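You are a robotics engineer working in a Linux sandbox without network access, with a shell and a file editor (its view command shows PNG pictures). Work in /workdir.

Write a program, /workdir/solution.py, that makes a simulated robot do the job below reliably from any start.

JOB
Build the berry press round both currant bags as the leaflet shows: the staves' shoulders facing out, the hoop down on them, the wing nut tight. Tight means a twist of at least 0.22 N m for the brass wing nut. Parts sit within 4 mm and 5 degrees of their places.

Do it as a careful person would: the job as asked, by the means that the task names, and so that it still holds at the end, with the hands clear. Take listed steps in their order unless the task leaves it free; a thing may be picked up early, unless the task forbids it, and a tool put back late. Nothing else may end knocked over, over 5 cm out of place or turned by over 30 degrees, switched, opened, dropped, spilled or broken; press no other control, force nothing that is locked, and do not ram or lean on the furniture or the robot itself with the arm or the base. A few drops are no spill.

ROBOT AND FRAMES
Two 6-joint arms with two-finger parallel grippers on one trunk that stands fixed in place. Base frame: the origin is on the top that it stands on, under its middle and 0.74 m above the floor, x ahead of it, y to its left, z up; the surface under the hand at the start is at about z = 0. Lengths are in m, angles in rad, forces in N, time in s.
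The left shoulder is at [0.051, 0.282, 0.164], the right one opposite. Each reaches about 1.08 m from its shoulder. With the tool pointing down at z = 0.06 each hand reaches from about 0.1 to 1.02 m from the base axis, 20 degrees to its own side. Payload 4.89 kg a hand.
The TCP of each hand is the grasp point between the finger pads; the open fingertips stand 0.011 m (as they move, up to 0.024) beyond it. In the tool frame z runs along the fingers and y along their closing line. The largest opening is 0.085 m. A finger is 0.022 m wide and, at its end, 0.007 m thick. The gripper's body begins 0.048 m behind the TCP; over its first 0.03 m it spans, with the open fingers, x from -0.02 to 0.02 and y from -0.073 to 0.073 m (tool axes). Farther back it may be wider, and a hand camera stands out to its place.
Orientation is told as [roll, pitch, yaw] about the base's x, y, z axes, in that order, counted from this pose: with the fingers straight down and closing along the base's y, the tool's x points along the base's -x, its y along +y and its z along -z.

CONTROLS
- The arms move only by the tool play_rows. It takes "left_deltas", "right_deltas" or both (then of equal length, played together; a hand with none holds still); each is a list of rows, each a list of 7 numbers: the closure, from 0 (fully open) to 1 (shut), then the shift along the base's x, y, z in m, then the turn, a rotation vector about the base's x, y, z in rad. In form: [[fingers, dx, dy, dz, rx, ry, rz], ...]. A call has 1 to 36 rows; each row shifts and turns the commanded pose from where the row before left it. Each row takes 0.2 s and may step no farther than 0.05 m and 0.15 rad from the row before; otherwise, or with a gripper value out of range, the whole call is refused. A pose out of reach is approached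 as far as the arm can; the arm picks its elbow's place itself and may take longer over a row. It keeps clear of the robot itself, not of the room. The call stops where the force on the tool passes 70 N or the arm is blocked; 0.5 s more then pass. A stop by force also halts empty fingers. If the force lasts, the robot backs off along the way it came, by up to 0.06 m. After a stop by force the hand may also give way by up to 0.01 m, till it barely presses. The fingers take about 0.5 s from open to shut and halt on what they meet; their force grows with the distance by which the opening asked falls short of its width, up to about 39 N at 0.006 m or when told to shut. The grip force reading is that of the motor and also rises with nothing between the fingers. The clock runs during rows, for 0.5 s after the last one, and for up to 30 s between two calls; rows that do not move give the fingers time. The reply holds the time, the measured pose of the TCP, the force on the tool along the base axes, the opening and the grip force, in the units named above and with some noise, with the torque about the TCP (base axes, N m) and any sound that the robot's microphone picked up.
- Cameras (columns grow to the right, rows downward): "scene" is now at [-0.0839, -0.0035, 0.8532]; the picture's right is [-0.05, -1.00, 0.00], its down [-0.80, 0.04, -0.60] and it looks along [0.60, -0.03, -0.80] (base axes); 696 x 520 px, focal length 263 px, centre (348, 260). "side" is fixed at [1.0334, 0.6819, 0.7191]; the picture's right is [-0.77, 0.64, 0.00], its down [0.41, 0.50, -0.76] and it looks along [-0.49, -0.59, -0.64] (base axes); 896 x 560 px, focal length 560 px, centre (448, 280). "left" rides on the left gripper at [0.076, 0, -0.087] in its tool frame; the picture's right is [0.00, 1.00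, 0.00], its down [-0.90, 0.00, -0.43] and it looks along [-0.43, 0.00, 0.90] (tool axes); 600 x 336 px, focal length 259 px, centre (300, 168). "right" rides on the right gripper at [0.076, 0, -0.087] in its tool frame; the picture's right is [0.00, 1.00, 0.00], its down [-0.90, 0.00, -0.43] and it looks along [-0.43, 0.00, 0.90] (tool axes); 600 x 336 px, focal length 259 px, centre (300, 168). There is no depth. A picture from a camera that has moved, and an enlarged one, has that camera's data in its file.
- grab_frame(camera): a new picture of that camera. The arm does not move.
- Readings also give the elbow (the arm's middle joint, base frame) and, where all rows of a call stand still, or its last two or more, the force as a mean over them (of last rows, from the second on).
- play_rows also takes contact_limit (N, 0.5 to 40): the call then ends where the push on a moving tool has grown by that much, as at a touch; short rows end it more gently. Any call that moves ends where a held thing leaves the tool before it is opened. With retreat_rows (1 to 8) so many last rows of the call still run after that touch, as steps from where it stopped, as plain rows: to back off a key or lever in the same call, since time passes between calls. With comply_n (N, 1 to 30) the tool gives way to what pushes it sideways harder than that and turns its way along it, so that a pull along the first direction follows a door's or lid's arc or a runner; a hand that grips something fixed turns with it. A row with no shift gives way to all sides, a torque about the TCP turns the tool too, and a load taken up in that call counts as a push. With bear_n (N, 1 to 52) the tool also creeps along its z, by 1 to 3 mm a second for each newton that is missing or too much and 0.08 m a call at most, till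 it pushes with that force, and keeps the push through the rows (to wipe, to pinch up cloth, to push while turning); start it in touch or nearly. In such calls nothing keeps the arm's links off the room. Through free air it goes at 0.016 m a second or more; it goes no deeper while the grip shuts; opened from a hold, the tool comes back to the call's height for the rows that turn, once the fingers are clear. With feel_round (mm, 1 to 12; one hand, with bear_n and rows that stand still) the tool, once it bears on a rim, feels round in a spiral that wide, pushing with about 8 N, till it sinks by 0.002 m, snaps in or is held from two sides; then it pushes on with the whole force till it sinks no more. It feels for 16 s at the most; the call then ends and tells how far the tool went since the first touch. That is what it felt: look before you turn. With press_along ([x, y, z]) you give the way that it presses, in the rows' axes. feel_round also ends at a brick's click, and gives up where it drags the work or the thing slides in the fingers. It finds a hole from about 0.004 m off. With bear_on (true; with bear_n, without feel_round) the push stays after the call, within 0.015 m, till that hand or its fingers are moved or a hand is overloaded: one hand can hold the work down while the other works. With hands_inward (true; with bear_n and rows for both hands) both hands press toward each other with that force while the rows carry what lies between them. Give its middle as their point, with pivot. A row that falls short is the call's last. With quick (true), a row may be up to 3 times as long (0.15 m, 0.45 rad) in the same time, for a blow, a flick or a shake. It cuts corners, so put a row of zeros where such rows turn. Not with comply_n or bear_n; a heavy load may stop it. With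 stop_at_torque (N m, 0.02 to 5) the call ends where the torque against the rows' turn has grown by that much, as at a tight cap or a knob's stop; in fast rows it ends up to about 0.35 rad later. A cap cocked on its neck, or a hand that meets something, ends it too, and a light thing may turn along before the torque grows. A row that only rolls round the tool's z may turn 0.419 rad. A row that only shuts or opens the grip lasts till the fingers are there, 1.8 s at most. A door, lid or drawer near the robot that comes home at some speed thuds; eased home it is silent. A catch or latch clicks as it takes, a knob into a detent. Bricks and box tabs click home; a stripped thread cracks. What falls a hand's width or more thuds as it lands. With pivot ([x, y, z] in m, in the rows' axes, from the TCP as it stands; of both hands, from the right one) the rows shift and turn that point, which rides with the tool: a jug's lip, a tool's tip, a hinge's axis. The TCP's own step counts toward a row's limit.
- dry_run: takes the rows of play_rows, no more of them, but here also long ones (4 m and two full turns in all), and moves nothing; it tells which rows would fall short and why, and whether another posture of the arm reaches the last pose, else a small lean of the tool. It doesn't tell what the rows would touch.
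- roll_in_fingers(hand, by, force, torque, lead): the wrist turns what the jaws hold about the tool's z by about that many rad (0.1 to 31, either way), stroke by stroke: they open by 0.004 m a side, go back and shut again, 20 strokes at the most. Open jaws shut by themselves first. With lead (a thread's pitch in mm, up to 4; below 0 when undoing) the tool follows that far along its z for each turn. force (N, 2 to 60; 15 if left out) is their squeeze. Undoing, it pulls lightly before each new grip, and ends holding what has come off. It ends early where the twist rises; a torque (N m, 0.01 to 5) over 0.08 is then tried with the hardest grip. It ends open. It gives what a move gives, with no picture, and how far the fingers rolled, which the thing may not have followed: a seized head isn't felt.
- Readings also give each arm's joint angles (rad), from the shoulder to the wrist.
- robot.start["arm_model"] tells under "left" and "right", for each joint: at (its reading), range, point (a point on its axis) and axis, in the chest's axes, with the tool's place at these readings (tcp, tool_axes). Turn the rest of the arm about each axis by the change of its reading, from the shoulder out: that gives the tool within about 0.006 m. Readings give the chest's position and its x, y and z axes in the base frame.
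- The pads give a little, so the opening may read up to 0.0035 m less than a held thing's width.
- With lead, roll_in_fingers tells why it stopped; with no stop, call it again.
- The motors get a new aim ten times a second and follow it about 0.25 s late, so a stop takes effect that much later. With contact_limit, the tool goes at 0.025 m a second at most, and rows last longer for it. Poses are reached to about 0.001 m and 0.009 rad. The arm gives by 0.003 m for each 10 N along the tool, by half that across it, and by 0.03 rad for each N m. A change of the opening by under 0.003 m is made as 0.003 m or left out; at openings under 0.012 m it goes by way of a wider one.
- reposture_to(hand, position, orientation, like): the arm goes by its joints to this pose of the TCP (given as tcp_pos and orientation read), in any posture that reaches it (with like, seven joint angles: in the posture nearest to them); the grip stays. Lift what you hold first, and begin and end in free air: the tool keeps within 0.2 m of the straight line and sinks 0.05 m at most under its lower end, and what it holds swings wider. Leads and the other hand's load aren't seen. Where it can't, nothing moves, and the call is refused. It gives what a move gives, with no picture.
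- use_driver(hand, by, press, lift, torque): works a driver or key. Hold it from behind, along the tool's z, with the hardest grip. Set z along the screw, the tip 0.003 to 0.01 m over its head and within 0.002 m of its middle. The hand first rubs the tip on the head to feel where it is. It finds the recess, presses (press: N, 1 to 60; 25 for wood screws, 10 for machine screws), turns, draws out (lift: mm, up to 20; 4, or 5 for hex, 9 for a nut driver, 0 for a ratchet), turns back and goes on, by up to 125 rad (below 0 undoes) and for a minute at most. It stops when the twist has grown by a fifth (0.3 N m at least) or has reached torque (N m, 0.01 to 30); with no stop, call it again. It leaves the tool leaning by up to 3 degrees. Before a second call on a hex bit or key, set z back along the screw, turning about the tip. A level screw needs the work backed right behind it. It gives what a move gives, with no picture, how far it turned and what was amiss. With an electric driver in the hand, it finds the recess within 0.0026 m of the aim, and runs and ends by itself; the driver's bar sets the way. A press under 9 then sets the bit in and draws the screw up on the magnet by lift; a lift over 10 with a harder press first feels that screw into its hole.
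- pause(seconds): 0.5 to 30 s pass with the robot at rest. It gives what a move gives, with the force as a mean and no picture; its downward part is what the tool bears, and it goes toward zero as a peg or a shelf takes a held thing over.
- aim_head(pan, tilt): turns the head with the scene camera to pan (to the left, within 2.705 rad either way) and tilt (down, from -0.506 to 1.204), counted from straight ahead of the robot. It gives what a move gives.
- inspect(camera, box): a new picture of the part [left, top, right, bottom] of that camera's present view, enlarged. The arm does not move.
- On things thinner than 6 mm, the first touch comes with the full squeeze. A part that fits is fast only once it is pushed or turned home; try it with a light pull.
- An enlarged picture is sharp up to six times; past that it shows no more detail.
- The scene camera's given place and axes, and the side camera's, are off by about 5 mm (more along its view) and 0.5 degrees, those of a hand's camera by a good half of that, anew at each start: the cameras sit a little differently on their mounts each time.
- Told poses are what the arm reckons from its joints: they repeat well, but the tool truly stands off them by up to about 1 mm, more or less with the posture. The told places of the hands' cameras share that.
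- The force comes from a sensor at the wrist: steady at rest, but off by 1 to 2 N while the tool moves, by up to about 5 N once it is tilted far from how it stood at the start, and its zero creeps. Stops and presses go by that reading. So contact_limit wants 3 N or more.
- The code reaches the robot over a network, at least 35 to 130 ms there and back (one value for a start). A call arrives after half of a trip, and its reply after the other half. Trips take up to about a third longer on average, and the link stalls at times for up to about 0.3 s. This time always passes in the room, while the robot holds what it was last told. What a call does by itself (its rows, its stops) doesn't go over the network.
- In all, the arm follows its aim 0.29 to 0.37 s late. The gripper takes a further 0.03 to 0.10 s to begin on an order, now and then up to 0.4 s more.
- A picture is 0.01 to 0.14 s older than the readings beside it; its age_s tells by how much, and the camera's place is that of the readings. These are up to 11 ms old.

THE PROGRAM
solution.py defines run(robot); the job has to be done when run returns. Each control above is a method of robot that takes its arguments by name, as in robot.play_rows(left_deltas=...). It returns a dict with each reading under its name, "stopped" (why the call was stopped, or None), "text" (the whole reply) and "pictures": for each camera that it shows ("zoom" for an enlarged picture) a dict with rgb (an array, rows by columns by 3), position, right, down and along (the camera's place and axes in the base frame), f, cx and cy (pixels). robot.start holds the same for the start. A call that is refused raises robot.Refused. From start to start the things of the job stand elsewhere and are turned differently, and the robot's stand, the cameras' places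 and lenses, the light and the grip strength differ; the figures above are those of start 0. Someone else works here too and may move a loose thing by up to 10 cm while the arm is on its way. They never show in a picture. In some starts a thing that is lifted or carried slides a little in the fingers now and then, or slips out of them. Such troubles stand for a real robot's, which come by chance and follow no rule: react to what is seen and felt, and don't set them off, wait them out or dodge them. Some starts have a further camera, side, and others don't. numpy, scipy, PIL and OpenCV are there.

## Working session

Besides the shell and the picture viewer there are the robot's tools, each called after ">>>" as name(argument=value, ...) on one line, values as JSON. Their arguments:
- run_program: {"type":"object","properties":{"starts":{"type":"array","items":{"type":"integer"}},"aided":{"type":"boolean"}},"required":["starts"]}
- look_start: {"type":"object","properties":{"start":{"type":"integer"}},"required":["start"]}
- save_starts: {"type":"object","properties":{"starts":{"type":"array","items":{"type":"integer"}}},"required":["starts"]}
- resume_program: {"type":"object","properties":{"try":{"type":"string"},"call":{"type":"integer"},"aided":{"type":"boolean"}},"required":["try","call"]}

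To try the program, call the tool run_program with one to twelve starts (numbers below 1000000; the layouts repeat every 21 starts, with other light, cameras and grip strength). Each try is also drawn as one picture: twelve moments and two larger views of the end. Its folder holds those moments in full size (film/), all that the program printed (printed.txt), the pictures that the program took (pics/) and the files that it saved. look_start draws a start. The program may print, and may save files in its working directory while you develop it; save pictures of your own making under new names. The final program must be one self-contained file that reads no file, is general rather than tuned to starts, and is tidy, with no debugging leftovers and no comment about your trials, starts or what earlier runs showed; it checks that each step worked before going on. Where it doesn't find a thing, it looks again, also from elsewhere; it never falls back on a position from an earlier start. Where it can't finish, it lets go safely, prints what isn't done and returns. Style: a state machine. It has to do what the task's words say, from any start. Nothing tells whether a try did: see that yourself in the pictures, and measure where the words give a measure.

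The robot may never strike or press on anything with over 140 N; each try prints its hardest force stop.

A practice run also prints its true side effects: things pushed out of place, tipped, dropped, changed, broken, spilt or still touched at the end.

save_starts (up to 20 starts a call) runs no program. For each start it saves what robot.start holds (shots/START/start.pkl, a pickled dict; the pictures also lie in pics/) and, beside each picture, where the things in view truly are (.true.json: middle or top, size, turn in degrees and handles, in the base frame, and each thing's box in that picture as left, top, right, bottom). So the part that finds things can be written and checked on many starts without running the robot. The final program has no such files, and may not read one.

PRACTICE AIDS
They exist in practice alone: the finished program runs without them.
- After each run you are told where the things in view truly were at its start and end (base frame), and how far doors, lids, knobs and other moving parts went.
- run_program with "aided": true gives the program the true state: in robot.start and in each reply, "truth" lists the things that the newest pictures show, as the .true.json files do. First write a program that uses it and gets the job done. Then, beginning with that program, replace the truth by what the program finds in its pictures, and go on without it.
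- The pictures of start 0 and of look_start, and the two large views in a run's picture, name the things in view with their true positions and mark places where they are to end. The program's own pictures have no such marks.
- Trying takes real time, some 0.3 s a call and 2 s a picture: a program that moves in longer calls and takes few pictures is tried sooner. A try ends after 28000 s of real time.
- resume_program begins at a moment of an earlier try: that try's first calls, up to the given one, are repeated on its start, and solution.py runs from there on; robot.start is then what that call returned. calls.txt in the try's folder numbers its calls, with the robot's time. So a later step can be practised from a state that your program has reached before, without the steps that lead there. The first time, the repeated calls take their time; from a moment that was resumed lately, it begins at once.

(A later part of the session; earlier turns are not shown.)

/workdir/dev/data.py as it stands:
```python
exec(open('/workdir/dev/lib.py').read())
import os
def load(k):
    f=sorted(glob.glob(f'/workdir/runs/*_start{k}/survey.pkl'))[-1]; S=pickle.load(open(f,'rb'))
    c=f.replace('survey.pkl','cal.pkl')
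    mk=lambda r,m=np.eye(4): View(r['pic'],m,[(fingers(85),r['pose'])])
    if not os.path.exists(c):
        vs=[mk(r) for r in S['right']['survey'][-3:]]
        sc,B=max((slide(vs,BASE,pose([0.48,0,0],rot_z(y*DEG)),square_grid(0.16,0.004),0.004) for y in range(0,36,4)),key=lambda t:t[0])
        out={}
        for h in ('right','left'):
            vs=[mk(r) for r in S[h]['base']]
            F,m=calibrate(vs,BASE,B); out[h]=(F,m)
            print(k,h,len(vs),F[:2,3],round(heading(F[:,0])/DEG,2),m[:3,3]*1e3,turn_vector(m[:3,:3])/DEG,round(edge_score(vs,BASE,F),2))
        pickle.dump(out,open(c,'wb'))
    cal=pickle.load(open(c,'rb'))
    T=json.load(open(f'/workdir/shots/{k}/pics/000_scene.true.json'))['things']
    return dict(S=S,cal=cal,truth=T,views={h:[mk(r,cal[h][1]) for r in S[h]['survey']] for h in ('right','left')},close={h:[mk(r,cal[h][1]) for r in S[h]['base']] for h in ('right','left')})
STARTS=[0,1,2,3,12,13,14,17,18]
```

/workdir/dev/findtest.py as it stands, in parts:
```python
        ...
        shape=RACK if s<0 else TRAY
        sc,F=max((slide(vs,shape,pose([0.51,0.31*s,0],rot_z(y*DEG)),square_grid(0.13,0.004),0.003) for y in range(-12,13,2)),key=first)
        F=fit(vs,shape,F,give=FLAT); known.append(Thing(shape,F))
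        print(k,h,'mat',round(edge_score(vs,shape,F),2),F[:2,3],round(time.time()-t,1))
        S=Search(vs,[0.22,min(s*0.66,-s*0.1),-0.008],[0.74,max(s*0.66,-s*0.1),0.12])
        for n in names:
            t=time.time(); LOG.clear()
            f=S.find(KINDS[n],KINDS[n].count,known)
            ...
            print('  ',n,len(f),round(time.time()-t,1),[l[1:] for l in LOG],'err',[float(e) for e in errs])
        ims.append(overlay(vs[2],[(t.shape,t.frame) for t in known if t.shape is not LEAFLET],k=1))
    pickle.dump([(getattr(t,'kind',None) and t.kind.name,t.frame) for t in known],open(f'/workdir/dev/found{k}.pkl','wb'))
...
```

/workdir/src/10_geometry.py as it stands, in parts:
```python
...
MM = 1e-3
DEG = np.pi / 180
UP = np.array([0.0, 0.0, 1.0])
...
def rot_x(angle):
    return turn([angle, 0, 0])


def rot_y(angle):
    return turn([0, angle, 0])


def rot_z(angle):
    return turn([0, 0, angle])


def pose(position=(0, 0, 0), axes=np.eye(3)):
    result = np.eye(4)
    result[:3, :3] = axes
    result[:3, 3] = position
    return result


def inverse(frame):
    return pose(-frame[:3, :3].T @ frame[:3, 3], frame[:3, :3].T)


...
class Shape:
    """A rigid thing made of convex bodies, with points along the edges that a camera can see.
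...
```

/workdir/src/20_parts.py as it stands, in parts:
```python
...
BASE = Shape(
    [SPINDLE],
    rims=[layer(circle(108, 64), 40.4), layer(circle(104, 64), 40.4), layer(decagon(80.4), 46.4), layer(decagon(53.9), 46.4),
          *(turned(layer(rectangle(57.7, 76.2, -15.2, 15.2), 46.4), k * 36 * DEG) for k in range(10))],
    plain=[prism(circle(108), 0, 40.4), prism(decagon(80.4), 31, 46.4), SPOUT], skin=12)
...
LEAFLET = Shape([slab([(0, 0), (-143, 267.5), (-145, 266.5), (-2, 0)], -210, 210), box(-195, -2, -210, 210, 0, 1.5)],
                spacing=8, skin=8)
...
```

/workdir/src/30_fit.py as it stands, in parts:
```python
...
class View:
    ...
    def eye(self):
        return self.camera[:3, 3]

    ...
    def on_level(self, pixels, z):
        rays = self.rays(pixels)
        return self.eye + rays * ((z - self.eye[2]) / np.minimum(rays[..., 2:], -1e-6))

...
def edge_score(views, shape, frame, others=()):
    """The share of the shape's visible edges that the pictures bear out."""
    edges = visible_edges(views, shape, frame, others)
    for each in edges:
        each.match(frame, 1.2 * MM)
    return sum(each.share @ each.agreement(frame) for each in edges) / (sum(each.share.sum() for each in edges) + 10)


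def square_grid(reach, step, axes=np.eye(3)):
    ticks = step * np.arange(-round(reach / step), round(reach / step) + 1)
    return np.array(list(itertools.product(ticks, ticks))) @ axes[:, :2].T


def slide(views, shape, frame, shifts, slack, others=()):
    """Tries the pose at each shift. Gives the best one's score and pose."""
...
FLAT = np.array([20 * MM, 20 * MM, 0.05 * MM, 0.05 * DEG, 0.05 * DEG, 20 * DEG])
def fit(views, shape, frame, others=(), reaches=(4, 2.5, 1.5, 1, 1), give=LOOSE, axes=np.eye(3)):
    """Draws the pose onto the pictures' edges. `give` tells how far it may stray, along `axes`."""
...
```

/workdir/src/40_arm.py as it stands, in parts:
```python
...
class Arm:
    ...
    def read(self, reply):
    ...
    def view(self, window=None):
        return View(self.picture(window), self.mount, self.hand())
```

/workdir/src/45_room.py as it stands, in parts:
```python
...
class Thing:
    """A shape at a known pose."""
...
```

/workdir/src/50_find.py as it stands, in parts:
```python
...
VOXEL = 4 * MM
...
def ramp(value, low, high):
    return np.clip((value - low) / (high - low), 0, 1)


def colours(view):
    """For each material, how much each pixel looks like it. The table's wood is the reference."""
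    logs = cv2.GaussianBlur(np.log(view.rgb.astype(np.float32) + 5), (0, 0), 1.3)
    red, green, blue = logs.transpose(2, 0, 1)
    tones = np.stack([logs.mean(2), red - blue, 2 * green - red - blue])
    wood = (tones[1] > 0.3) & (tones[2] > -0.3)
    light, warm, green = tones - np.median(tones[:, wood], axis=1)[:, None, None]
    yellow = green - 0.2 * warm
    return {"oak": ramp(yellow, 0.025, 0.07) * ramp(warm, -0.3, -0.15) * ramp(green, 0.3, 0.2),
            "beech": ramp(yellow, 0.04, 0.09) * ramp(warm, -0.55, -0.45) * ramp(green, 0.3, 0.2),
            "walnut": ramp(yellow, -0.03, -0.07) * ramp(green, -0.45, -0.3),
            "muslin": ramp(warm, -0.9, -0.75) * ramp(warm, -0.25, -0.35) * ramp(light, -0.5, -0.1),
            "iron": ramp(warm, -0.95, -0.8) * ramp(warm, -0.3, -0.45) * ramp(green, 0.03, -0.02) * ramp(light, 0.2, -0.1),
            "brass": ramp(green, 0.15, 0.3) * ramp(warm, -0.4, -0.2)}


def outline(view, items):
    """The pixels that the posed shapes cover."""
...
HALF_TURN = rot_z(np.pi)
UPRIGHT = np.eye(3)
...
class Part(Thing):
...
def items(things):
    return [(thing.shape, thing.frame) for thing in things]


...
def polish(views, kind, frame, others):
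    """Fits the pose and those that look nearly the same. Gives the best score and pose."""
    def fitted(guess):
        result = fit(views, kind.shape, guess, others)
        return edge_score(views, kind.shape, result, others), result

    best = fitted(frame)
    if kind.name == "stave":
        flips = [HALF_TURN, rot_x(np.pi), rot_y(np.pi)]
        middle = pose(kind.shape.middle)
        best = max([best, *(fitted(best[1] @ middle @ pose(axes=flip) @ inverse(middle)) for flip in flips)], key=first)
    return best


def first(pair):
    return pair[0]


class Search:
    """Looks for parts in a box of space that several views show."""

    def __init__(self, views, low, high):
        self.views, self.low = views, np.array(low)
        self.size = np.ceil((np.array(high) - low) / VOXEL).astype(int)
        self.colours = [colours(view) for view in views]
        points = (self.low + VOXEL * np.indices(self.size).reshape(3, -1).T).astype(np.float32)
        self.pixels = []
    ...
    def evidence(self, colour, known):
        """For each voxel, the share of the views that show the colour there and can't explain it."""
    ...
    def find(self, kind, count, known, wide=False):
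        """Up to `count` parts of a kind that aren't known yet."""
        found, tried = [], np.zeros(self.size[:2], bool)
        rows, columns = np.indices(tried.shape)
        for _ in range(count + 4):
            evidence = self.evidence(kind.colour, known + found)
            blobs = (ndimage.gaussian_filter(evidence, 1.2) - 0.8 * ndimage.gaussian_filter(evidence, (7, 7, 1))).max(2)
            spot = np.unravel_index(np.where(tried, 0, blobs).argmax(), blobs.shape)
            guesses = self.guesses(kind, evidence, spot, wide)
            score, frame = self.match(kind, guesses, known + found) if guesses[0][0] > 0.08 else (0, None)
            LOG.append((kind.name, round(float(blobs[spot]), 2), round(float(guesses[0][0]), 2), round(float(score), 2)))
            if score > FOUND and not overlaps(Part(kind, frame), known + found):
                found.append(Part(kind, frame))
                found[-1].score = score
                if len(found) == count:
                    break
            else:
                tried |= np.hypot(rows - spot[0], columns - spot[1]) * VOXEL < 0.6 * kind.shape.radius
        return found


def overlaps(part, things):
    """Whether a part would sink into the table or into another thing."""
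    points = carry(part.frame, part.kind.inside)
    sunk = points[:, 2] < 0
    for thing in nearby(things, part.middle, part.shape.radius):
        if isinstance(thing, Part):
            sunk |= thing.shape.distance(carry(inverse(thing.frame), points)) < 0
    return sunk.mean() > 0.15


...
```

View /workdir/pics/a.png

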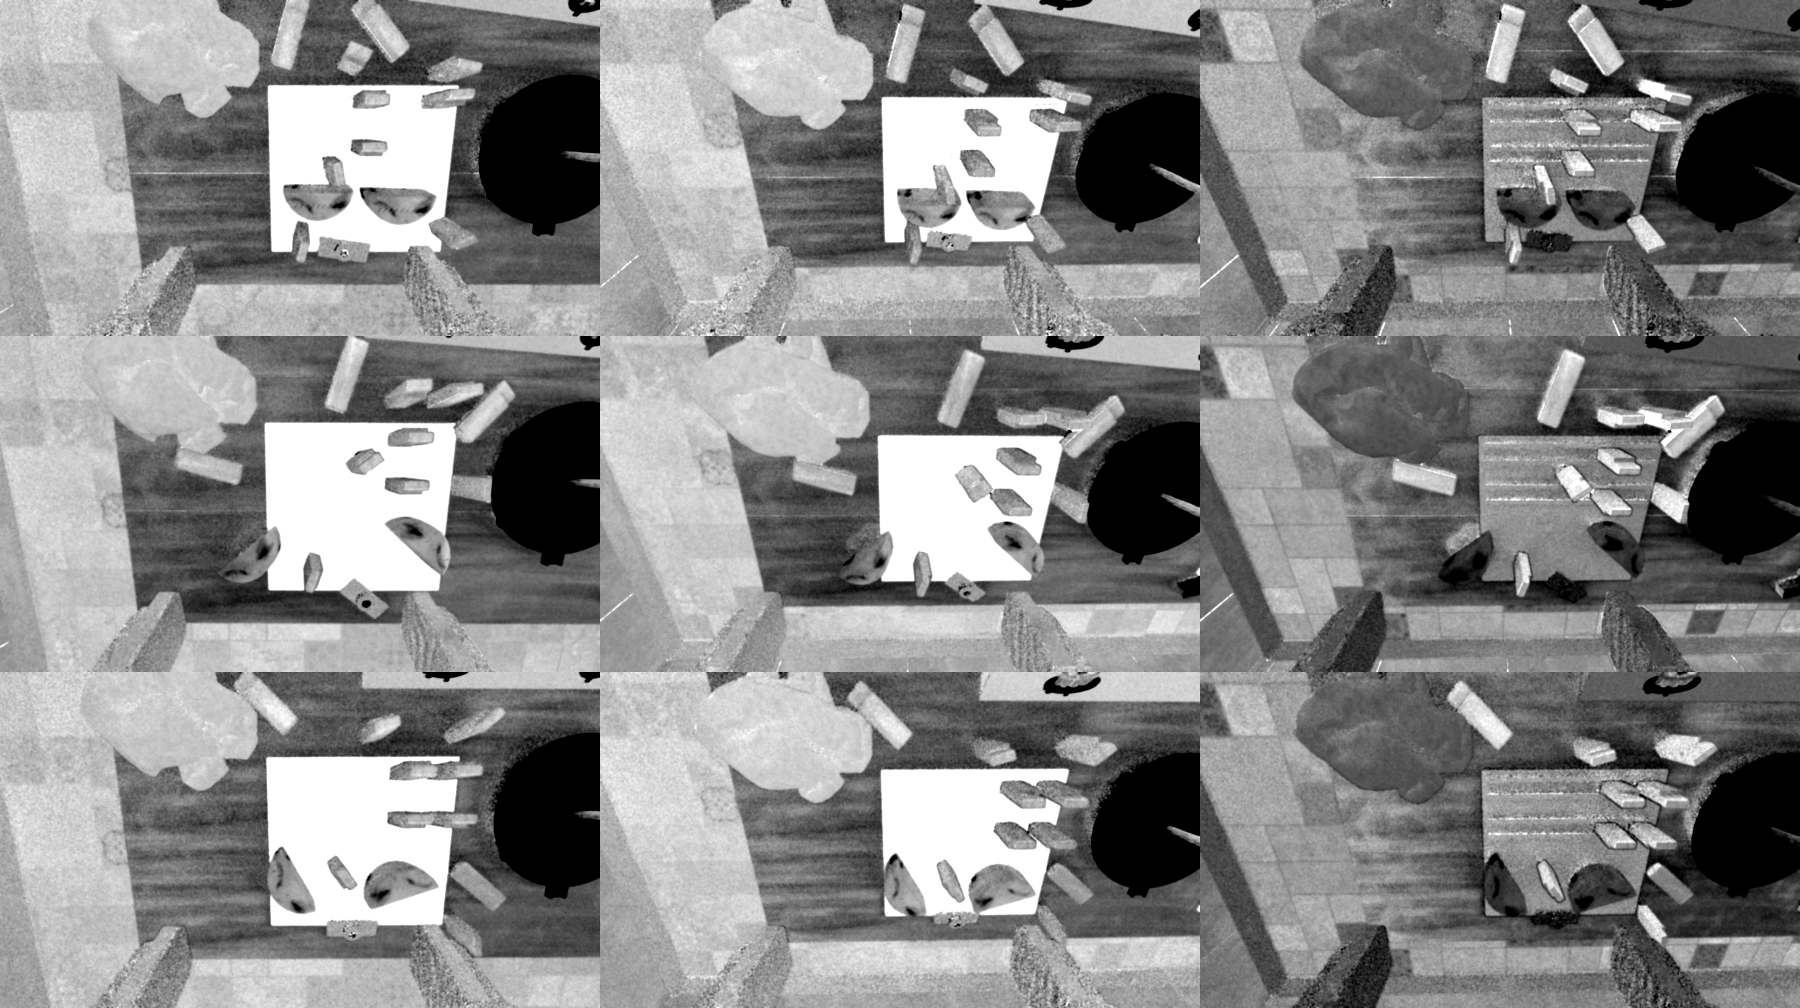

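```bash
cd /workdir; cat > /tmp/a.py <<'E'
exec(open('/workdir/dev/data.py').read())
def feats(view,mode):
    logs = cv2.GaussianBlur(np.log(view.rgb.astype(np.float32) + 5), (0, 0), 1.3)
    red, green, blue = logs.transpose(2, 0, 1)
    tones = np.dstack([logs.mean(2), red - blue, 2 * green - red - blue])
    H,W=red.shape
    pix=np.indices((W,H)).transpose(2,1,0)
    P=view.on_level(pix,0)
    on=(P[...,0]<0.68)&(np.abs(P[...,1])<0.66)&(P[...,0]>0.2)
    wood = (tones[...,1] > 0.3) & (tones[...,2] > -0.3)&on
    t=tones - np.median(tones[wood], axis=0)
    if mode:
        good=(wood&(np.abs(t[...,2]-0.2*t[...,1])<0.05)&(np.abs(t[...,1])<0.35)).astype(np.float32)
        sm=lambda a: cv2.resize(cv2.GaussianBlur(cv2.resize(a,None,fx=1/8,fy=1/8,interpolation=cv2.INTER_AREA),(0,0),mode),(W,H))
        t=t-sm(t*good[...,None])/(sm(good)[...,None]+0.02)
    return t,wood
for mode in (0,8):
    S,T,O=[],[],{}
    for k in STARTS:
        D=load(k); F=pickle.load(open(f'/workdir/dev/found{k}.pkl','rb'))
        for h in ('right','left'):
          for v in D['views'][h]:
            t,wood=feats(v,mode)
            m={n:outline(v,[(KINDS[n].shape,f) for a,f in F if a==n]) for n in KINDS}
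            hand=outline(v,v.hand+[(LEAFLET,D['S']['leaflet']),(BASE,D['cal']['right'][0])])
            for n in KINDS:
                e=cv2.erode(m[n].astype(np.uint8),np.ones((9,9),np.uint8))>0
                e&=~hand&~np.any([m[o] for o in m if o!=n],0)
                O.setdefault(n,[]).append(t[e][::5])
            O.setdefault('table',[]).append(t[wood&~hand&~np.any(list(m.values()),0)][::60])
    O={n:np.vstack(v) for n,v in O.items()}
    for n in O: print(mode,n,np.percentile(O[n],[5,25,50,75,95],axis=0).T.round(2).tolist())
    for n in ('stave','board','block'):
        A,B=O[n],O['table']; X=np.vstack([A,B]); X=np.column_stack([X,np.ones(len(X))]).astype(float); y=np.r_[np.ones(len(A)),np.zeros(len(B))]; wt=np.where(y>0,1/len(A),1/len(B))
        w=np.zeros(4)
        for _ in range(20):
            p=1/(1+np.exp(-X@w)); w+=np.linalg.solve(X.T@(X*(wt*p*(1-p))[:,None])+1e-9*np.eye(4),X.T@(wt*(y-p)))
        print('  ',n,w/w[2],w[2],'miss',(X[y>0]@w<0).mean().round(3),'false',(X[y==0]@w>0).mean().round(3), np.percentile(A@w[:3]/w[2],[5,25,50,75]),np.percentile(B@w[:3]/w[2],[5,50,75,95]))
E
python3 /tmp/a.py
```

```text
0 bag [[-0.23, 0.23, 0.57, 0.71, 0.84], [-0.63, -0.57, -0.52, -0.44, -0.3], [-0.15, -0.08, -0.06, -0.04, -0.02]]
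0 stave [[-0.78, -0.42, -0.04, 0.15, 0.32], [-0.08, 0.02, 0.07, 0.15, 0.31], [0.03, 0.08, 0.1, 0.11, 0.14]]
0 hoop [[-1.54, -1.18, -0.82, -0.54, -0.2], [-0.98, -0.84, -0.74, -0.68, -0.49], [-0.15, -0.1, -0.08, -0.06, 0.0]]
0 board [[-0.38, 0.04, 0.36, 0.5, 0.62], [-0.41, -0.31, -0.25, -0.17, 0.05], [0.03, 0.05, 0.07, 0.09, 0.13]]
0 block [[-1.25, -0.51, -0.2, -0.05, 0.11], [-0.43, -0.33, -0.25, -0.12, 0.14], [-0.21, -0.19, -0.17, -0.15, -0.08]]
0 plate [[-1.62, -0.85, -0.52, -0.22, -0.02], [-0.79, -0.72, -0.69, -0.64, -0.47], [-0.14, -0.11, -0.09, -0.07, -0.04]]
0 nut [[-1.29, -0.71, -0.19, 0.26, 0.53], [-0.58, -0.14, 0.2, 0.42, 0.62], [0.03, 0.35, 0.51, 0.58, 0.7]]
0 table [[-0.37, -0.1, 0.01, 0.12, 0.32], [-0.21, -0.08, -0.0, 0.05, 0.12], [-0.07, -0.03, -0.0, 0.02, 0.05]]
   stave [-0.0643 -0.161   1.     -0.0455] 93.95006669618083 miss 0.052 false 0.054 [0.045  0.0727 0.088  0.102 ] [-0.0498 -0.0004  0.0177  0.0473]
   board [-0.0361 -0.2722  1.     -0.0635] 88.52788494948722 miss 0.014 false 0.034 [0.0824 0.1    0.1146 0.1417] [-0.0351 -0.0012  0.0134  0.0414]
   block [0.096  0.0024 1.     0.0913] -66.20925365441367 miss 0.028 false 0.021 [-0.3107 -0.2159 -0.1895 -0.1605] [-0.0711 -0.0021  0.02    0.0495]
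8 bag [[-0.14, 0.29, 0.61, 0.75, 0.88], [-0.63, -0.54, -0.47, -0.38, -0.22], [-0.14, -0.08, -0.05, -0.03, -0.0]]
8 stave [[-0.59, -0.18, 0.21, 0.35, 0.54], [-0.07, -0.0, 0.04, 0.11, 0.3], [0.03, 0.07, 0.09, 0.11, 0.14]]
8 hoop [[-1.61, -1.15, -0.75, -0.49, -0.25], [-0.96, -0.84, -0.73, -0.61, -0.38], [-0.13, -0.1, -0.07, -0.04, 0.02]]
8 board [[-0.52, -0.06, 0.26, 0.39, 0.5], [-0.29, -0.19, -0.13, -0.06, 0.17], [0.06, 0.08, 0.1, 0.13, 0.17]]
8 block [[-1.33, -0.49, -0.25, -0.12, -0.01], [-0.31, -0.23, -0.17, -0.07, 0.22], [-0.2, -0.17, -0.15, -0.12, -0.05]]
8 plate [[-1.6, -0.77, -0.53, -0.32, -0.04], [-0.74, -0.66, -0.61, -0.57, -0.42], [-0.15, -0.1, -0.07, -0.05, -0.02]]
8 nut [[-1.22, -0.63, -0.08, 0.35, 0.57], [-0.56, -0.11, 0.21, 0.43, 0.64], [0.04, 0.37, 0.52, 0.59, 0.71]]
8 table [[-0.2, -0.02, 0.02, 0.06, 0.14], [-0.08, -0.02, -0.0, 0.02, 0.05], [-0.04, -0.01, -0.0, 0.01, 0.03]]
   stave [-0.043  -0.1014  1.     -0.0358] 96.11503336830111 miss 0.056 false 0.037 [0.0337 0.066  0.082  0.0972] [-0.0303 -0.0007  0.0098  0.0297]
   board [-0.0375 -0.1655  1.     -0.0613] 110.43931368525269 miss 0.008 false 0.024 [0.0799 0.0974 0.1128 0.1391] [-0.0288 -0.0005  0.0095  0.0307]
   block [0.1442 0.0457 1.     0.084 ] -63.920906480526114 miss 0.022 false 0.022 [-0.3586 -0.2271 -0.1934 -0.1549] [-0.0593  0.003   0.0177  0.0411]
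```

```bash
cd /workdir; python3 - <<'E'
s=open('src/50_find.py').read()
s=s.replace('''    wood = (tones[1] > 0.3) & (tones[2] > -0.3)
    light, warm, green = tones - np.median(tones[:, wood], axis=1)[:, None, None]
    yellow = green - 0.2 * warm
    return {"oak": ramp(yellow, 0.025, 0.07) * ramp(warm, -0.3, -0.15) * ramp(green, 0.3, 0.2),
            "beech": ramp(yellow, 0.04, 0.09) * ramp(warm, -0.55, -0.45) * ramp(green, 0.3, 0.2),
            "walnut": ramp(yellow, -0.03, -0.07) * ramp(green, -0.45, -0.3),
''','''    spots = view.on_level(np.indices(view.size).T[::4, ::4], 0)
    few = tones[:, ::4, ::4]
    wood = (few[1] > 0.3) & (few[2] > -0.3) & (spots[..., 0] < 0.68) & (np.abs(spots[..., 1]) < 0.66)
    light, warm, green = tones - np.median(few[:, wood | ~wood.any()], axis=1)[:, None, None]
    yellow = green - 0.16 * warm - 0.06 * light
    return {"oak": ramp(yellow, 0.025, 0.06) * ramp(warm, -0.3, -0.15) * ramp(green, 0.3, 0.2),
            "beech": ramp(yellow, 0.04, 0.08) * ramp(warm, -0.55, -0.45) * ramp(green, 0.3, 0.2),
            "walnut": ramp(green + 0.1 * light, -0.06, -0.12) * ramp(green, -0.45, -0.3) * ramp(warm, -0.6, -0.45),
''')
s=s.replace('''            blobs = (ndimage.gaussian_filter(evidence, 1.2) - 0.8 * ndimage.gaussian_filter(evidence, (7, 7, 1))).max(2)
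''','''            blobs = (ndimage.gaussian_filter(evidence, 1.2) - ndimage.uniform_filter(evidence, (25, 25, 3))).max(2)
            if kind.colour == "muslin" and not wide:
                blobs[ndimage.binary_dilation(ndimage.minimum_filter(evidence.max(2), 22) > 0.3, iterations=24)] = 0
''')
s=s.replace('''

def overlaps(''','''
    def cloth(self, known):
        """What is white and no bag, as slices of its outline."""
        solid = self.evidence("muslin", known)[..., :int((0.075 - self.low[2]) / VOXEL)] > 0.6
        solid = ndimage.binary_opening(solid, np.ones((4, 4, 2)))
        slices = []
        for row in range(0, len(solid) - 3, 3):
            labels, count = ndimage.label(solid[row:row + 4])
            for label in range(1, count + 1):
                points = self.low + VOXEL * (np.argwhere(labels == label) + [row, 0, 0])
                if np.ptp(points, axis=0).min() > 0 and len(points) > 100:
                    slices.append(np.vstack([points, points * [1, 1, 0] - 0.01 * UP]) / MM)
        return [Thing(Shape([hull[ConvexHull(hull).vertices]], spacing=200, skin=15), np.eye(4)) for hull in slices]


def overlaps(''')
open('src/50_find.py','w').write(s)
s=open('dev/findtest.py').read()
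s=s.replace("        ims.append(","        if s<0: t=time.time(); cl=S.cloth(known); known+=cl; print('   cloth',len(cl),round(time.time()-t,1))\n        ims.append(")
s=s.replace("[0.22,min(s*0.66,-s*0.1),-0.008],[0.74,max(s*0.66,-s*0.1),0.12]","[0.2,min(s*0.74,-s*0.1),-0.008],[0.72,max(s*0.74,-s*0.1),0.12]")
s=s.replace("for n in names:","for n in names:\n          if not os.environ.get('ONLY') or n in os.environ['ONLY']:")
open('dev/findtest.py','w').write(s)
E
(python3 dev/findtest.py 2 3 13 14 > /tmp/o1 &  python3 dev/findtest.py 17 18 0 12 > /tmp/o2; wait); cat /tmp/o1 /tmp/o2 | grep -v "nut\|plate\|hoop"
```

```text
2 right mat 0.68 [ 0.5139 -0.2511] 3.2
   bag 2 2.4 [(0.63, 0.5, 0.67), (0.61, 0.32, 0.43), (0.6, 0.32, 0.43), (0.59, 0.54, 0.64)] err [1.9, 1.5]
   stave 10 5.2 [(0.71, 0.57, 0.68), (0.71, 0.67, 0.65), (0.7, 0.58, 0.67), (0.65, 0.59, 0.75), (0.66, 0.6, 0.69), (0.64, 0.53, 0.63), (0.62, 0.52, 0.67), (0.61, 0.49, 0.62), (0.61, 0.5, 0.67), (0.43, 0.32, 0.76)] err [1.2, 1.6, 0.6, 9.2, 0.8, 1.5, 1.0, 1.4, 0.9, 0.9]
   cloth 21 0.2
2 left mat 0.6 [0.525  0.3482] 1.7
   board 2 1.1 [(0.58, 0.48, 0.75), (0.49, 0.36, 0.75)] err [3.0, 3.9]
   block 2 0.8 [(0.65, 0.66, 0.63), (0.6, 0.6, 0.66)] err [86.4, 4.2]
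3 right mat 0.7 [ 0.5117 -0.2052] 2.3
   bag 2 1.3 [(0.62, 0.53, 0.63), (0.61, 0.53, 0.65)] err [3.0, 2.4]
   stave 10 6.4 [(0.68, 0.64, 0.76), (0.67, 0.57, 0.76), (0.67, 0.6, 0.71), (0.67, 0.51, 0.83), (0.64, 0.45, 0.72), (0.64, 0.61, 0.79), (0.65, 0.61, 0.71), (0.62, 0.49, 0.74), (0.62, 0.52, 0.76), (0.6, 0.52, 0.86)] err [1.0, 1.1, 0.9, 1.1, 0.7, 1.4, 1.1, 1.2, 0.2, 1.7]
   cloth 23 0.2
3 left mat 0.68 [0.5107 0.4047] 1.6
   board 2 3.3 [(0.7, 0.26, 0.33), (0.62, 0.51, 0.85), (0.61, 0.26, 0.33), (0.6, 0.27, 0.22), (0.59, 0.46, 0.85)] err [1.4, 1.0]
   block 2 1.0 [(0.68, 0.67, 0.79), (0.62, 0.53, 0.74)] err [103.0, 1.3]
13 right mat 0.71 [ 0.5121 -0.2047] 2.7
   bag 2 1.4 [(0.62, 0.55, 0.6), (0.6, 0.55, 0.66)] err [1.8, 2.0]
   stave 10 6.9 [(0.67, 0.51, 0.72), (0.67, 0.54, 0.79), (0.66, 0.58, 0.75), (0.69, 0.59, 0.77), (0.65, 0.6, 0.74), (0.64, 0.55, 0.79), (0.64, 0.48, 0.8), (0.64, 0.53, 0.84), (0.62, 0.5, 0.82), (0.54, 0.39, 0.81)] err [1.1, 0.6, 0.9, 0.8, 0.9, 0.6, 0.6, 0.6, 0.7, 0.7]
   cloth 18 0.2
13 left mat 0.65 [0.5014 0.4116] 1.6
   board 2 2.3 [(0.63, 0.4, 0.26), (0.62, 0.31, 0.27), (0.56, 0.47, 0.8), (0.56, 0.43, 0.8)] err [0.9, 0.2]
   block 2 0.8 [(0.65, 0.53, 0.63), (0.62, 0.5, 0.71)] err [0.3, 324.4]
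14 right mat 0.68 [ 0.5117 -0.3049] 2.5
   bag 2 1.3 [(0.63, 0.58, 0.65), (0.58, 0.49, 0.63)] err [2.1, 2.7]
   stave 10 5.8 [(0.72, 0.59, 0.76), (0.7, 0.66, 0.62), (0.69, 0.5, 0.77), (0.68, 0.62, 0.73), (0.69, 0.64, 0.71), (0.67, 0.56, 0.66), (0.65, 0.58, 0.66), (0.63, 0.54, 0.67), (0.62, 0.51, 0.81), (0.61, 0.47, 0.72)] err [1.3, 0.6, 1.0, 1.4, 1.1, 1.1, 0.8, 0.9, 1.3, 1.7]
   cloth 20 0.2
14 left mat 0.59 [0.5142 0.3095] 1.4
   board 2 1.0 [(0.61, 0.51, 0.85), (0.6, 0.52, 0.81)] err [1.9, 0.8]
   block 2 0.8 [(0.67, 0.66, 0.72), (0.66, 0.62, 0.79)] err [1.3, 152.9]
17 right mat 0.32 [ 0.5092 -0.2047] 3.2
   bag 2 1.5 [(0.61, 0.53, 0.65), (0.59, 0.54, 0.6)] err [2.7, 3.9]
   stave 10 5.3 [(0.7, 0.64, 0.62), (0.69, 0.62, 0.66), (0.67, 0.47, 0.61), (0.66, 0.63, 0.59), (0.67, 0.62, 0.6), (0.66, 0.58, 0.59), (0.65, 0.55, 0.63), (0.63, 0.52, 0.6), (0.59, 0.51, 0.63), (0.5, 0.17, 0.5)] err [1.6, 2.5, 2.5, 1.9, 1.8, 1.4, 1.6, 0.8, 1.6, 19.2]
   cloth 19 0.2
17 left mat 0.62 [0.5129 0.4061] 1.5
   board 1 8.6 [(0.66, 0.35, 0.28), (0.61, 0.34, 0.23), (0.57, 0.35, 0.28), (0.55, 0.2, 0.3), (0.53, 0.38, 0.7), (0.53, 0.28, 0.27), (0.66, 0.49, 0.26), (0.61, 0.45, 0.24), (0.57, 0.49, 0.26), (0.55, 0.37, 0.37), (0.53, 0.41, 0.33)] err [1.0]
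   block 2 0.9 [(0.67, 0.68, 0.79), (0.66, 0.66, 0.67)] err [82.0, 1.9]
18 right mat 0.66 [ 0.5121 -0.3541] 2.3
   bag 2 3.0 [(0.63, 0.55, 0.6), (0.58, 0.25, 0.35), (0.56, 0.25, 0.35), (0.55, 0.24, 0.35), (0.54, 0.44, 0.67)] err [1.9, 1.2]
   stave 10 6.2 [(0.72, 0.64, 0.65), (0.68, 0.63, 0.65), (0.68, 0.64, 0.59), (0.67, 0.64, 0.6), (0.69, 0.63, 0.71), (0.68, 0.57, 0.65), (0.67, 0.53, 0.76), (0.7, 0.55, 0.72), (0.65, 0.54, 0.78), (0.59, 0.5, 0.67)] err [1.7, 1.5, 1.7, 1.7, 2.2, 2.0, 1.0, 1.1, 1.6, 1.6]
   cloth 23 0.2
18 left mat 0.6 [0.5312 0.2515] 2.2
   board 2 1.2 [(0.6, 0.5, 0.74), (0.57, 0.49, 0.78)] err [1.7, 1.1]
   block 2 1.0 [(0.68, 0.67, 0.7), (0.67, 0.65, 0.76)] err [86.4, 0.5]
0 right mat 0.67 [ 0.5258 -0.3188] 2.4
   bag 2 1.4 [(0.63, 0.53, 0.65), (0.6, 0.53, 0.61)] err [3.5, 3.1]
   stave 10 6.0 [(0.72, 0.6, 0.81), (0.71, 0.68, 0.71), (0.7, 0.63, 0.78), (0.69, 0.58, 0.76), (0.72, 0.66, 0.69), (0.68, 0.59, 0.8), (0.67, 0.58, 0.72), (0.65, 0.61, 0.77), (0.71, 0.54, 0.8), (0.64, 0.54, 0.74)] err [1.5, 1.2, 1.3, 1.2, 1.2, 2.0, 1.6, 1.7, 1.7, 1.4]
   cloth 18 0.2
0 left mat 0.65 [0.5125 0.3068] 1.4
   board 2 1.2 [(0.62, 0.49, 0.85), (0.6, 0.48, 0.82)] err [1.6, 1.5]
   block 2 0.8 [(0.66, 0.66, 0.7), (0.61, 0.52, 0.73)] err [298.0, 2.0]
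12 right mat 0.7 [ 0.5123 -0.3047] 2.2
   bag 2 1.3 [(0.62, 0.62, 0.66), (0.61, 0.57, 0.64)] err [2.0, 1.6]
   stave 10 8.1 [(0.72, 0.68, 0.64), (0.72, 0.66, 0.72), (0.71, 0.65, 0.83), (0.65, 0.59, 0.33), (0.65, 0.62, 0.67), (0.64, 0.51, 0.73), (0.62, 0.53, 0.75), (0.67, 0.6, 0.75), (0.65, 0.54, 0.73), (0.64, 0.6, 0.33), (0.59, 0.21, 0.82), (0.39, 0.6, 0.33), (0.36, 0.16, 0.39), (0.32, 0.05, 0.0), (0.66, 0.6, 0.73)] err [1.7, 1.6, 1.3, 1.7, 1.9, 1.2, 1.4, 1.5, 2.1, 1.2]
   cloth 22 0.2
12 left mat 0.62 [0.514 0.306] 1.3
   board 2 1.6 [(0.63, 0.42, 0.23), (0.61, 0.47, 0.83), (0.59, 0.53, 0.84)] err [2.2, 2.6]
   block 2 0.8 [(0.68, 0.69, 0.73), (0.66, 0.66, 0.63)] err [121.9, 1.7]
```

View /workdir/pics/find17.png

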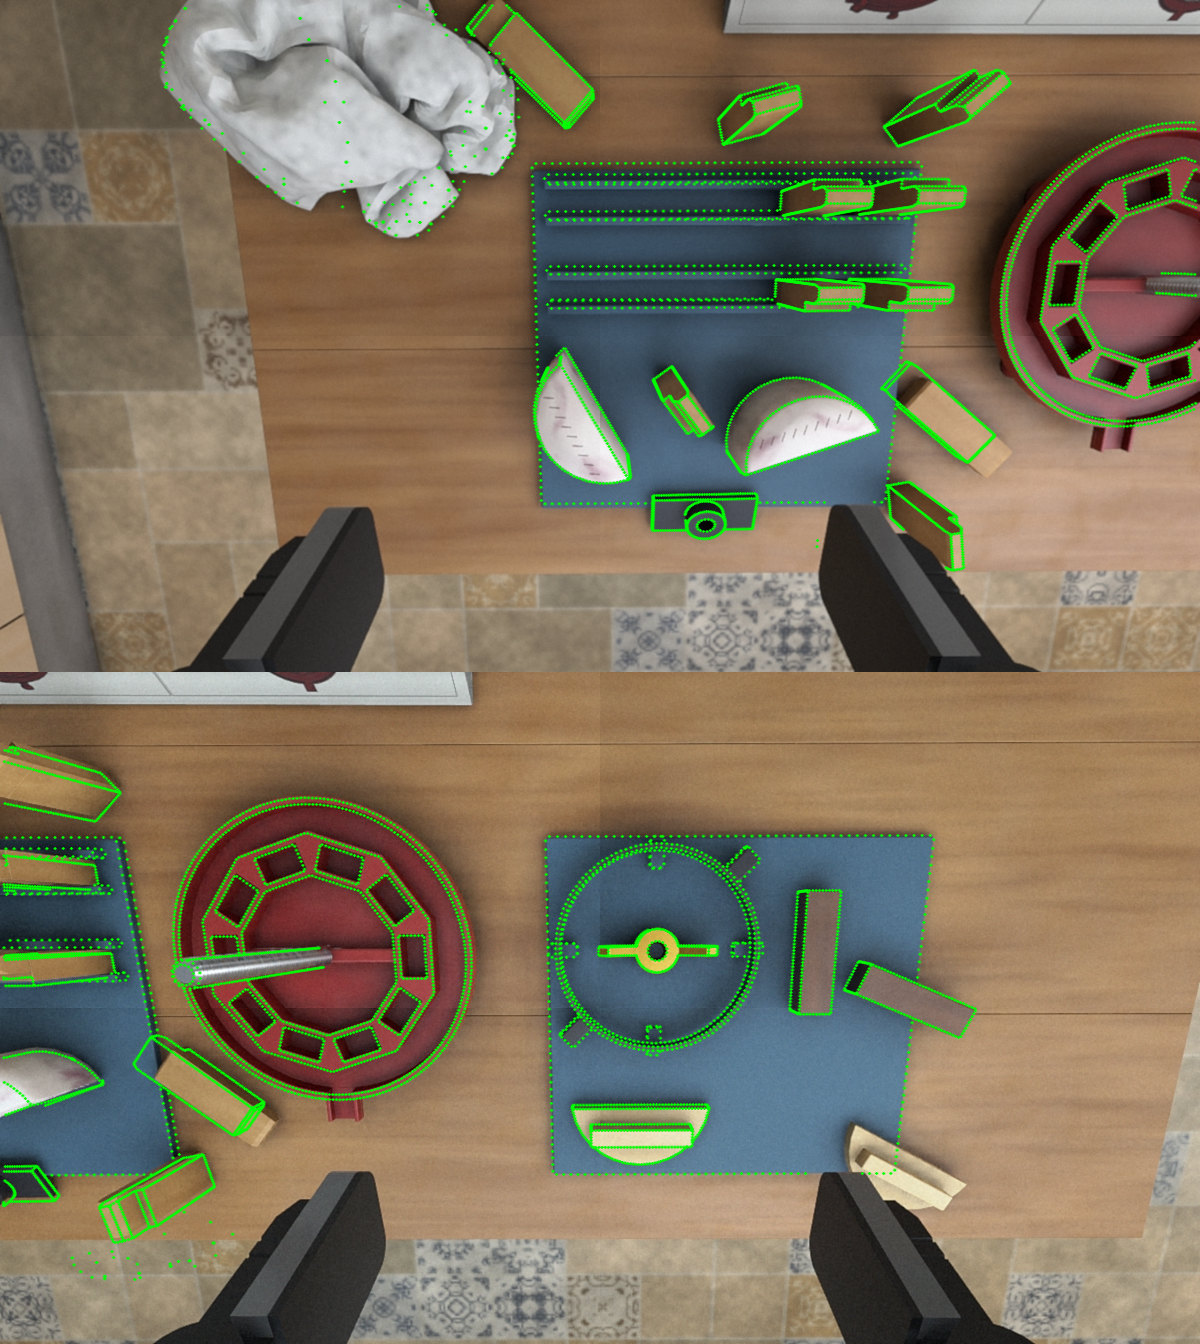

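```bash
cd /workdir; python3 - <<'E'
s=open('src/50_find.py').read()
s=s.replace('''    yellow = green - 0.16 * warm - 0.06 * light
''','''    yellow = green - 0.16 * warm - 0.06 * light
    plain = (wood & (np.abs(yellow[::4, ::4]) < 0.06)).astype(np.float32)
    around, weight = (cv2.GaussianBlur(image, (0, 0), 20) for image in (plain * yellow[::4, ::4], plain))
    yellow -= cv2.resize(np.minimum(around / (weight + 0.05), 0.01), tuple(view.size))
''')
s=s.replace('''        flips = [HALF_TURN, rot_x(np.pi), rot_y(np.pi)]
        middle = pose(kind.shape.middle)
        best = max([best, *(fitted(best[1] @ middle @ pose(axes=flip) @ inverse(middle)) for flip in flips)], key=first)
''','''        middle, lengthwise = pose(kind.shape.middle), np.outer(np.arange(-24, 25, 1.5) * MM, best[1][:3, 2])
        flips = [best[1] @ middle @ pose(axes=flip) @ inverse(middle) for flip in (UPRIGHT, HALF_TURN, rot_x(np.pi), rot_y(np.pi))]
        best = max([best, *(fitted(slide(views, kind.shape, flip, lengthwise, MM, others)[1]) for flip in flips)], key=first)
''')
s=s.replace('''        found, tried = [], np.zeros(self.size[:2], bool)
        rows, columns = np.indices(tried.shape)
        for _ in range(count + 4):
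''','''        rows, columns = np.indices(self.size[:2])
        found, tried = [], (self.low[0] + VOXEL * rows > 0.69) | (np.abs(self.low[1] + VOXEL * columns) > 0.68)
        for _ in range(count + 6):
''')
s=s.replace('''def first(pair):
    return pair[0]
''','''def first(pair):
    return pair[0]


def locate(views, shape, frame, reach, turns, step=4 * MM):
    """Finds a large thing that stands level within `reach` of a pose, at one of the turns (degrees)."""
    for shifts, angles, slack in ((square_grid(reach, step), turns, 0.8 * step),
                                  (square_grid(2 * step, step / 3), np.arange(-3, 3.1, 0.75), step / 4)):
        frame = max((slide(views, shape, frame @ pose(axes=rot_z(angle * DEG)), shifts, slack) for angle in angles), key=first)[1]
    frame = fit(views, shape, frame, reaches=(2, 1.5, 1), give=FLAT)
    return edge_score(views, shape, frame), frame
''')
open('src/50_find.py','w').write(s)
s=open('dev/findtest.py').read()
s=s.replace("""        sc,F=max((slide(vs,shape,pose([0.51,0.31*s,0],rot_z(y*DEG)),square_grid(0.13,0.004),0.003) for y in range(-12,13,2)),key=first)
        F=fit(vs,shape,F,give=FLAT); known""","""        sc,F=locate(vs,shape,pose([0.51,0.31*s,0]),0.13,range(-12,13,2)); known""")
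open('dev/findtest.py','w').write(s)
E
(python3 dev/findtest.py 2 3 13 14 > /tmp/o1 &  python3 dev/findtest.py 17 18 0 12 > /tmp/o2; wait); cat /tmp/o1 /tmp/o2 | grep -v "nut\|plate\|hoop\|block\|cloth" | cut -c1-330
```

```text
2 right mat 0.68 [ 0.5139 -0.2511] 3.6
   bag 2 2.5 [(0.63, 0.5, 0.67), (0.61, 0.32, 0.43), (0.6, 0.32, 0.43), (0.59, 0.54, 0.64)] err [1.9, 1.5]
   stave 10 6.8 [(0.71, 0.68, 0.65), (0.71, 0.59, 0.67), (0.7, 0.56, 0.68), (0.66, 0.63, 0.69), (0.66, 0.6, 0.76), (0.65, 0.54, 0.63), (0.63, 0.52, 0.67), (0.6, 0.48, 0.62), (0.63, 0.53, 0.67), (0.55, 0.42, 0.76)] err [1.6, 0.6, 1.2, 0.8, 9.2, 1.5, 1.0, 1.5, 0.9, 0.9]
2 left mat 0.6 [0.525  0.3482] 2.1
   board 2 1.3 [(0.58, 0.5, 0.75), (0.55, 0.39, 0.75)] err [3.0, 3.9]
3 right mat 0.7 [ 0.5117 -0.2052] 3.6
   bag 2 1.4 [(0.62, 0.53, 0.63), (0.61, 0.53, 0.65)] err [3.0, 2.4]
   stave 10 6.5 [(0.69, 0.59, 0.76), (0.69, 0.52, 0.72), (0.68, 0.65, 0.76), (0.67, 0.53, 0.83), (0.66, 0.54, 0.76), (0.64, 0.56, 0.71), (0.64, 0.51, 0.74), (0.63, 0.61, 0.79), (0.66, 0.62, 0.71), (0.6, 0.52, 0.86)] err [0.2, 0.7, 1.0, 1.1, 1.1, 0.9, 1.2, 1.4, 1.1, 1.7]
3 left mat 0.68 [0.5107 0.4047] 2.0
   board 2 3.2 [(0.68, 0.25, 0.34), (0.62, 0.55, 0.85), (0.62, 0.25, 0.29), (0.58, 0.48, 0.85)] err [1.4, 1.0]
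13 right mat 0.71 [ 0.5121 -0.2047] 3.2
   bag 2 1.4 [(0.62, 0.55, 0.6), (0.6, 0.55, 0.66)] err [1.8, 2.0]
   stave 10 6.9 [(0.69, 0.53, 0.72), (0.68, 0.55, 0.79), (0.66, 0.59, 0.77), (0.67, 0.57, 0.75), (0.64, 0.56, 0.79), (0.64, 0.53, 0.84), (0.64, 0.5, 0.8), (0.62, 0.51, 0.82), (0.62, 0.58, 0.74), (0.61, 0.46, 0.81)] err [1.1, 0.6, 0.8, 0.9, 0.6, 0.6, 0.6, 0.7, 0.9, 0.7]
13 left mat 0.66 [0.5014 0.4116] 2.0
   board 2 3.2 [(0.64, 0.36, 0.31), (0.63, 0.3, 0.31), (0.58, 0.48, 0.8), (0.57, 0.53, 0.8)] err [0.2, 0.9]
14 right mat 0.68 [ 0.5117 -0.305 ] 3.1
   bag 2 1.4 [(0.63, 0.58, 0.65), (0.58, 0.49, 0.63)] err [2.1, 2.7]
   stave 10 6.7 [(0.73, 0.6, 0.76), (0.7, 0.51, 0.77), (0.67, 0.62, 0.73), (0.71, 0.67, 0.71), (0.67, 0.62, 0.62), (0.65, 0.54, 0.66), (0.64, 0.57, 0.67), (0.65, 0.57, 0.67), (0.63, 0.51, 0.72), (0.63, 0.52, 0.81)] err [1.3, 1.0, 1.4, 1.1, 0.6, 1.2, 0.6, 0.9, 1.7, 1.3]
14 left mat 0.59 [0.5142 0.3095] 1.8
   board 2 1.1 [(0.6, 0.57, 0.85), (0.6, 0.55, 0.81)] err [1.9, 0.8]
17 right mat 0.61 [ 0.5133 -0.2047] 3.6
   bag 2 1.5 [(0.61, 0.53, 0.65), (0.59, 0.54, 0.6)] err [2.7, 3.9]
   stave 10 6.8 [(0.71, 0.64, 0.62), (0.7, 0.62, 0.66), (0.69, 0.51, 0.61), (0.67, 0.64, 0.59), (0.67, 0.63, 0.6), (0.65, 0.56, 0.59), (0.65, 0.55, 0.63), (0.63, 0.52, 0.6), (0.58, 0.2, 0.7), (0.55, 0.46, 0.63)] err [1.6, 2.5, 2.5, 1.9, 1.8, 1.5, 1.6, 0.8, 2.4, 1.6]
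17 left mat 0.63 [0.5129 0.4061] 2.0
   board 2 2.1 [(0.66, 0.34, 0.28), (0.62, 0.53, 0.7), (0.59, 0.49, 0.66)] err [1.0, 1.7]
18 right mat 0.66 [ 0.5121 -0.3541] 3.4
   bag 2 3.0 [(0.63, 0.55, 0.6), (0.58, 0.25, 0.35), (0.56, 0.25, 0.35), (0.55, 0.24, 0.35), (0.54, 0.44, 0.67)] err [1.9, 1.2]
   stave 10 6.4 [(0.72, 0.65, 0.65), (0.69, 0.59, 0.65), (0.68, 0.65, 0.6), (0.69, 0.65, 0.59), (0.69, 0.64, 0.71), (0.67, 0.54, 0.76), (0.7, 0.55, 0.72), (0.67, 0.62, 0.65), (0.67, 0.57, 0.78), (0.66, 0.58, 0.67)] err [1.7, 2.0, 1.7, 1.7, 2.2, 1.0, 1.1, 1.5, 1.6, 1.6]
18 left mat 0.6 [0.5312 0.2514] 1.9
   board 2 1.3 [(0.6, 0.5, 0.74), (0.57, 0.56, 0.78)] err [1.7, 1.1]
0 right mat 0.67 [ 0.5258 -0.3188] 3.3
   bag 2 1.8 [(0.63, 0.53, 0.65), (0.6, 0.53, 0.61)] err [3.5, 3.1]
   stave 10 7.3 [(0.71, 0.59, 0.81), (0.71, 0.68, 0.71), (0.7, 0.61, 0.76), (0.71, 0.66, 0.69), (0.68, 0.59, 0.74), (0.68, 0.59, 0.8), (0.68, 0.63, 0.78), (0.67, 0.53, 0.77), (0.72, 0.55, 0.8), (0.62, 0.54, 0.72)] err [1.5, 1.2, 1.2, 1.2, 1.4, 2.0, 1.3, 1.7, 1.7, 1.6]
0 left mat 0.65 [0.5125 0.3067] 2.0
   board 2 1.2 [(0.61, 0.52, 0.85), (0.59, 0.5, 0.82)] err [1.6, 1.5]
12 right mat 0.7 [ 0.5123 -0.3047] 3.0
   bag 2 1.7 [(0.62, 0.62, 0.66), (0.61, 0.57, 0.64)] err [2.0, 1.6]
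   stave 10 10.0 [(0.72, 0.66, 0.72), (0.71, 0.67, 0.64), (0.71, 0.66, 0.83), (0.65, 0.51, 0.73), (0.65, 0.62, 0.67), (0.65, 0.59, 0.34), (0.64, 0.29, 0.82), (0.63, 0.54, 0.75), (0.67, 0.6, 0.75), (0.66, 0.58, 0.73), (0.65, 0.59, 0.35), (0.44, 0.59, 0.35), (0.31, 0.05, 0.0), (0.21, 0.02, 0.0), (0.14, 0.05, 0.0), (0.14, 0.07, 0.0
12 left mat 0.61 [0.514 0.306] 1.8
   board 2 1.7 [(0.61, 0.53, 0.83), (0.6, 0.39, 0.23), (0.6, 0.54, 0.84)] err [2.2, 2.6]
```

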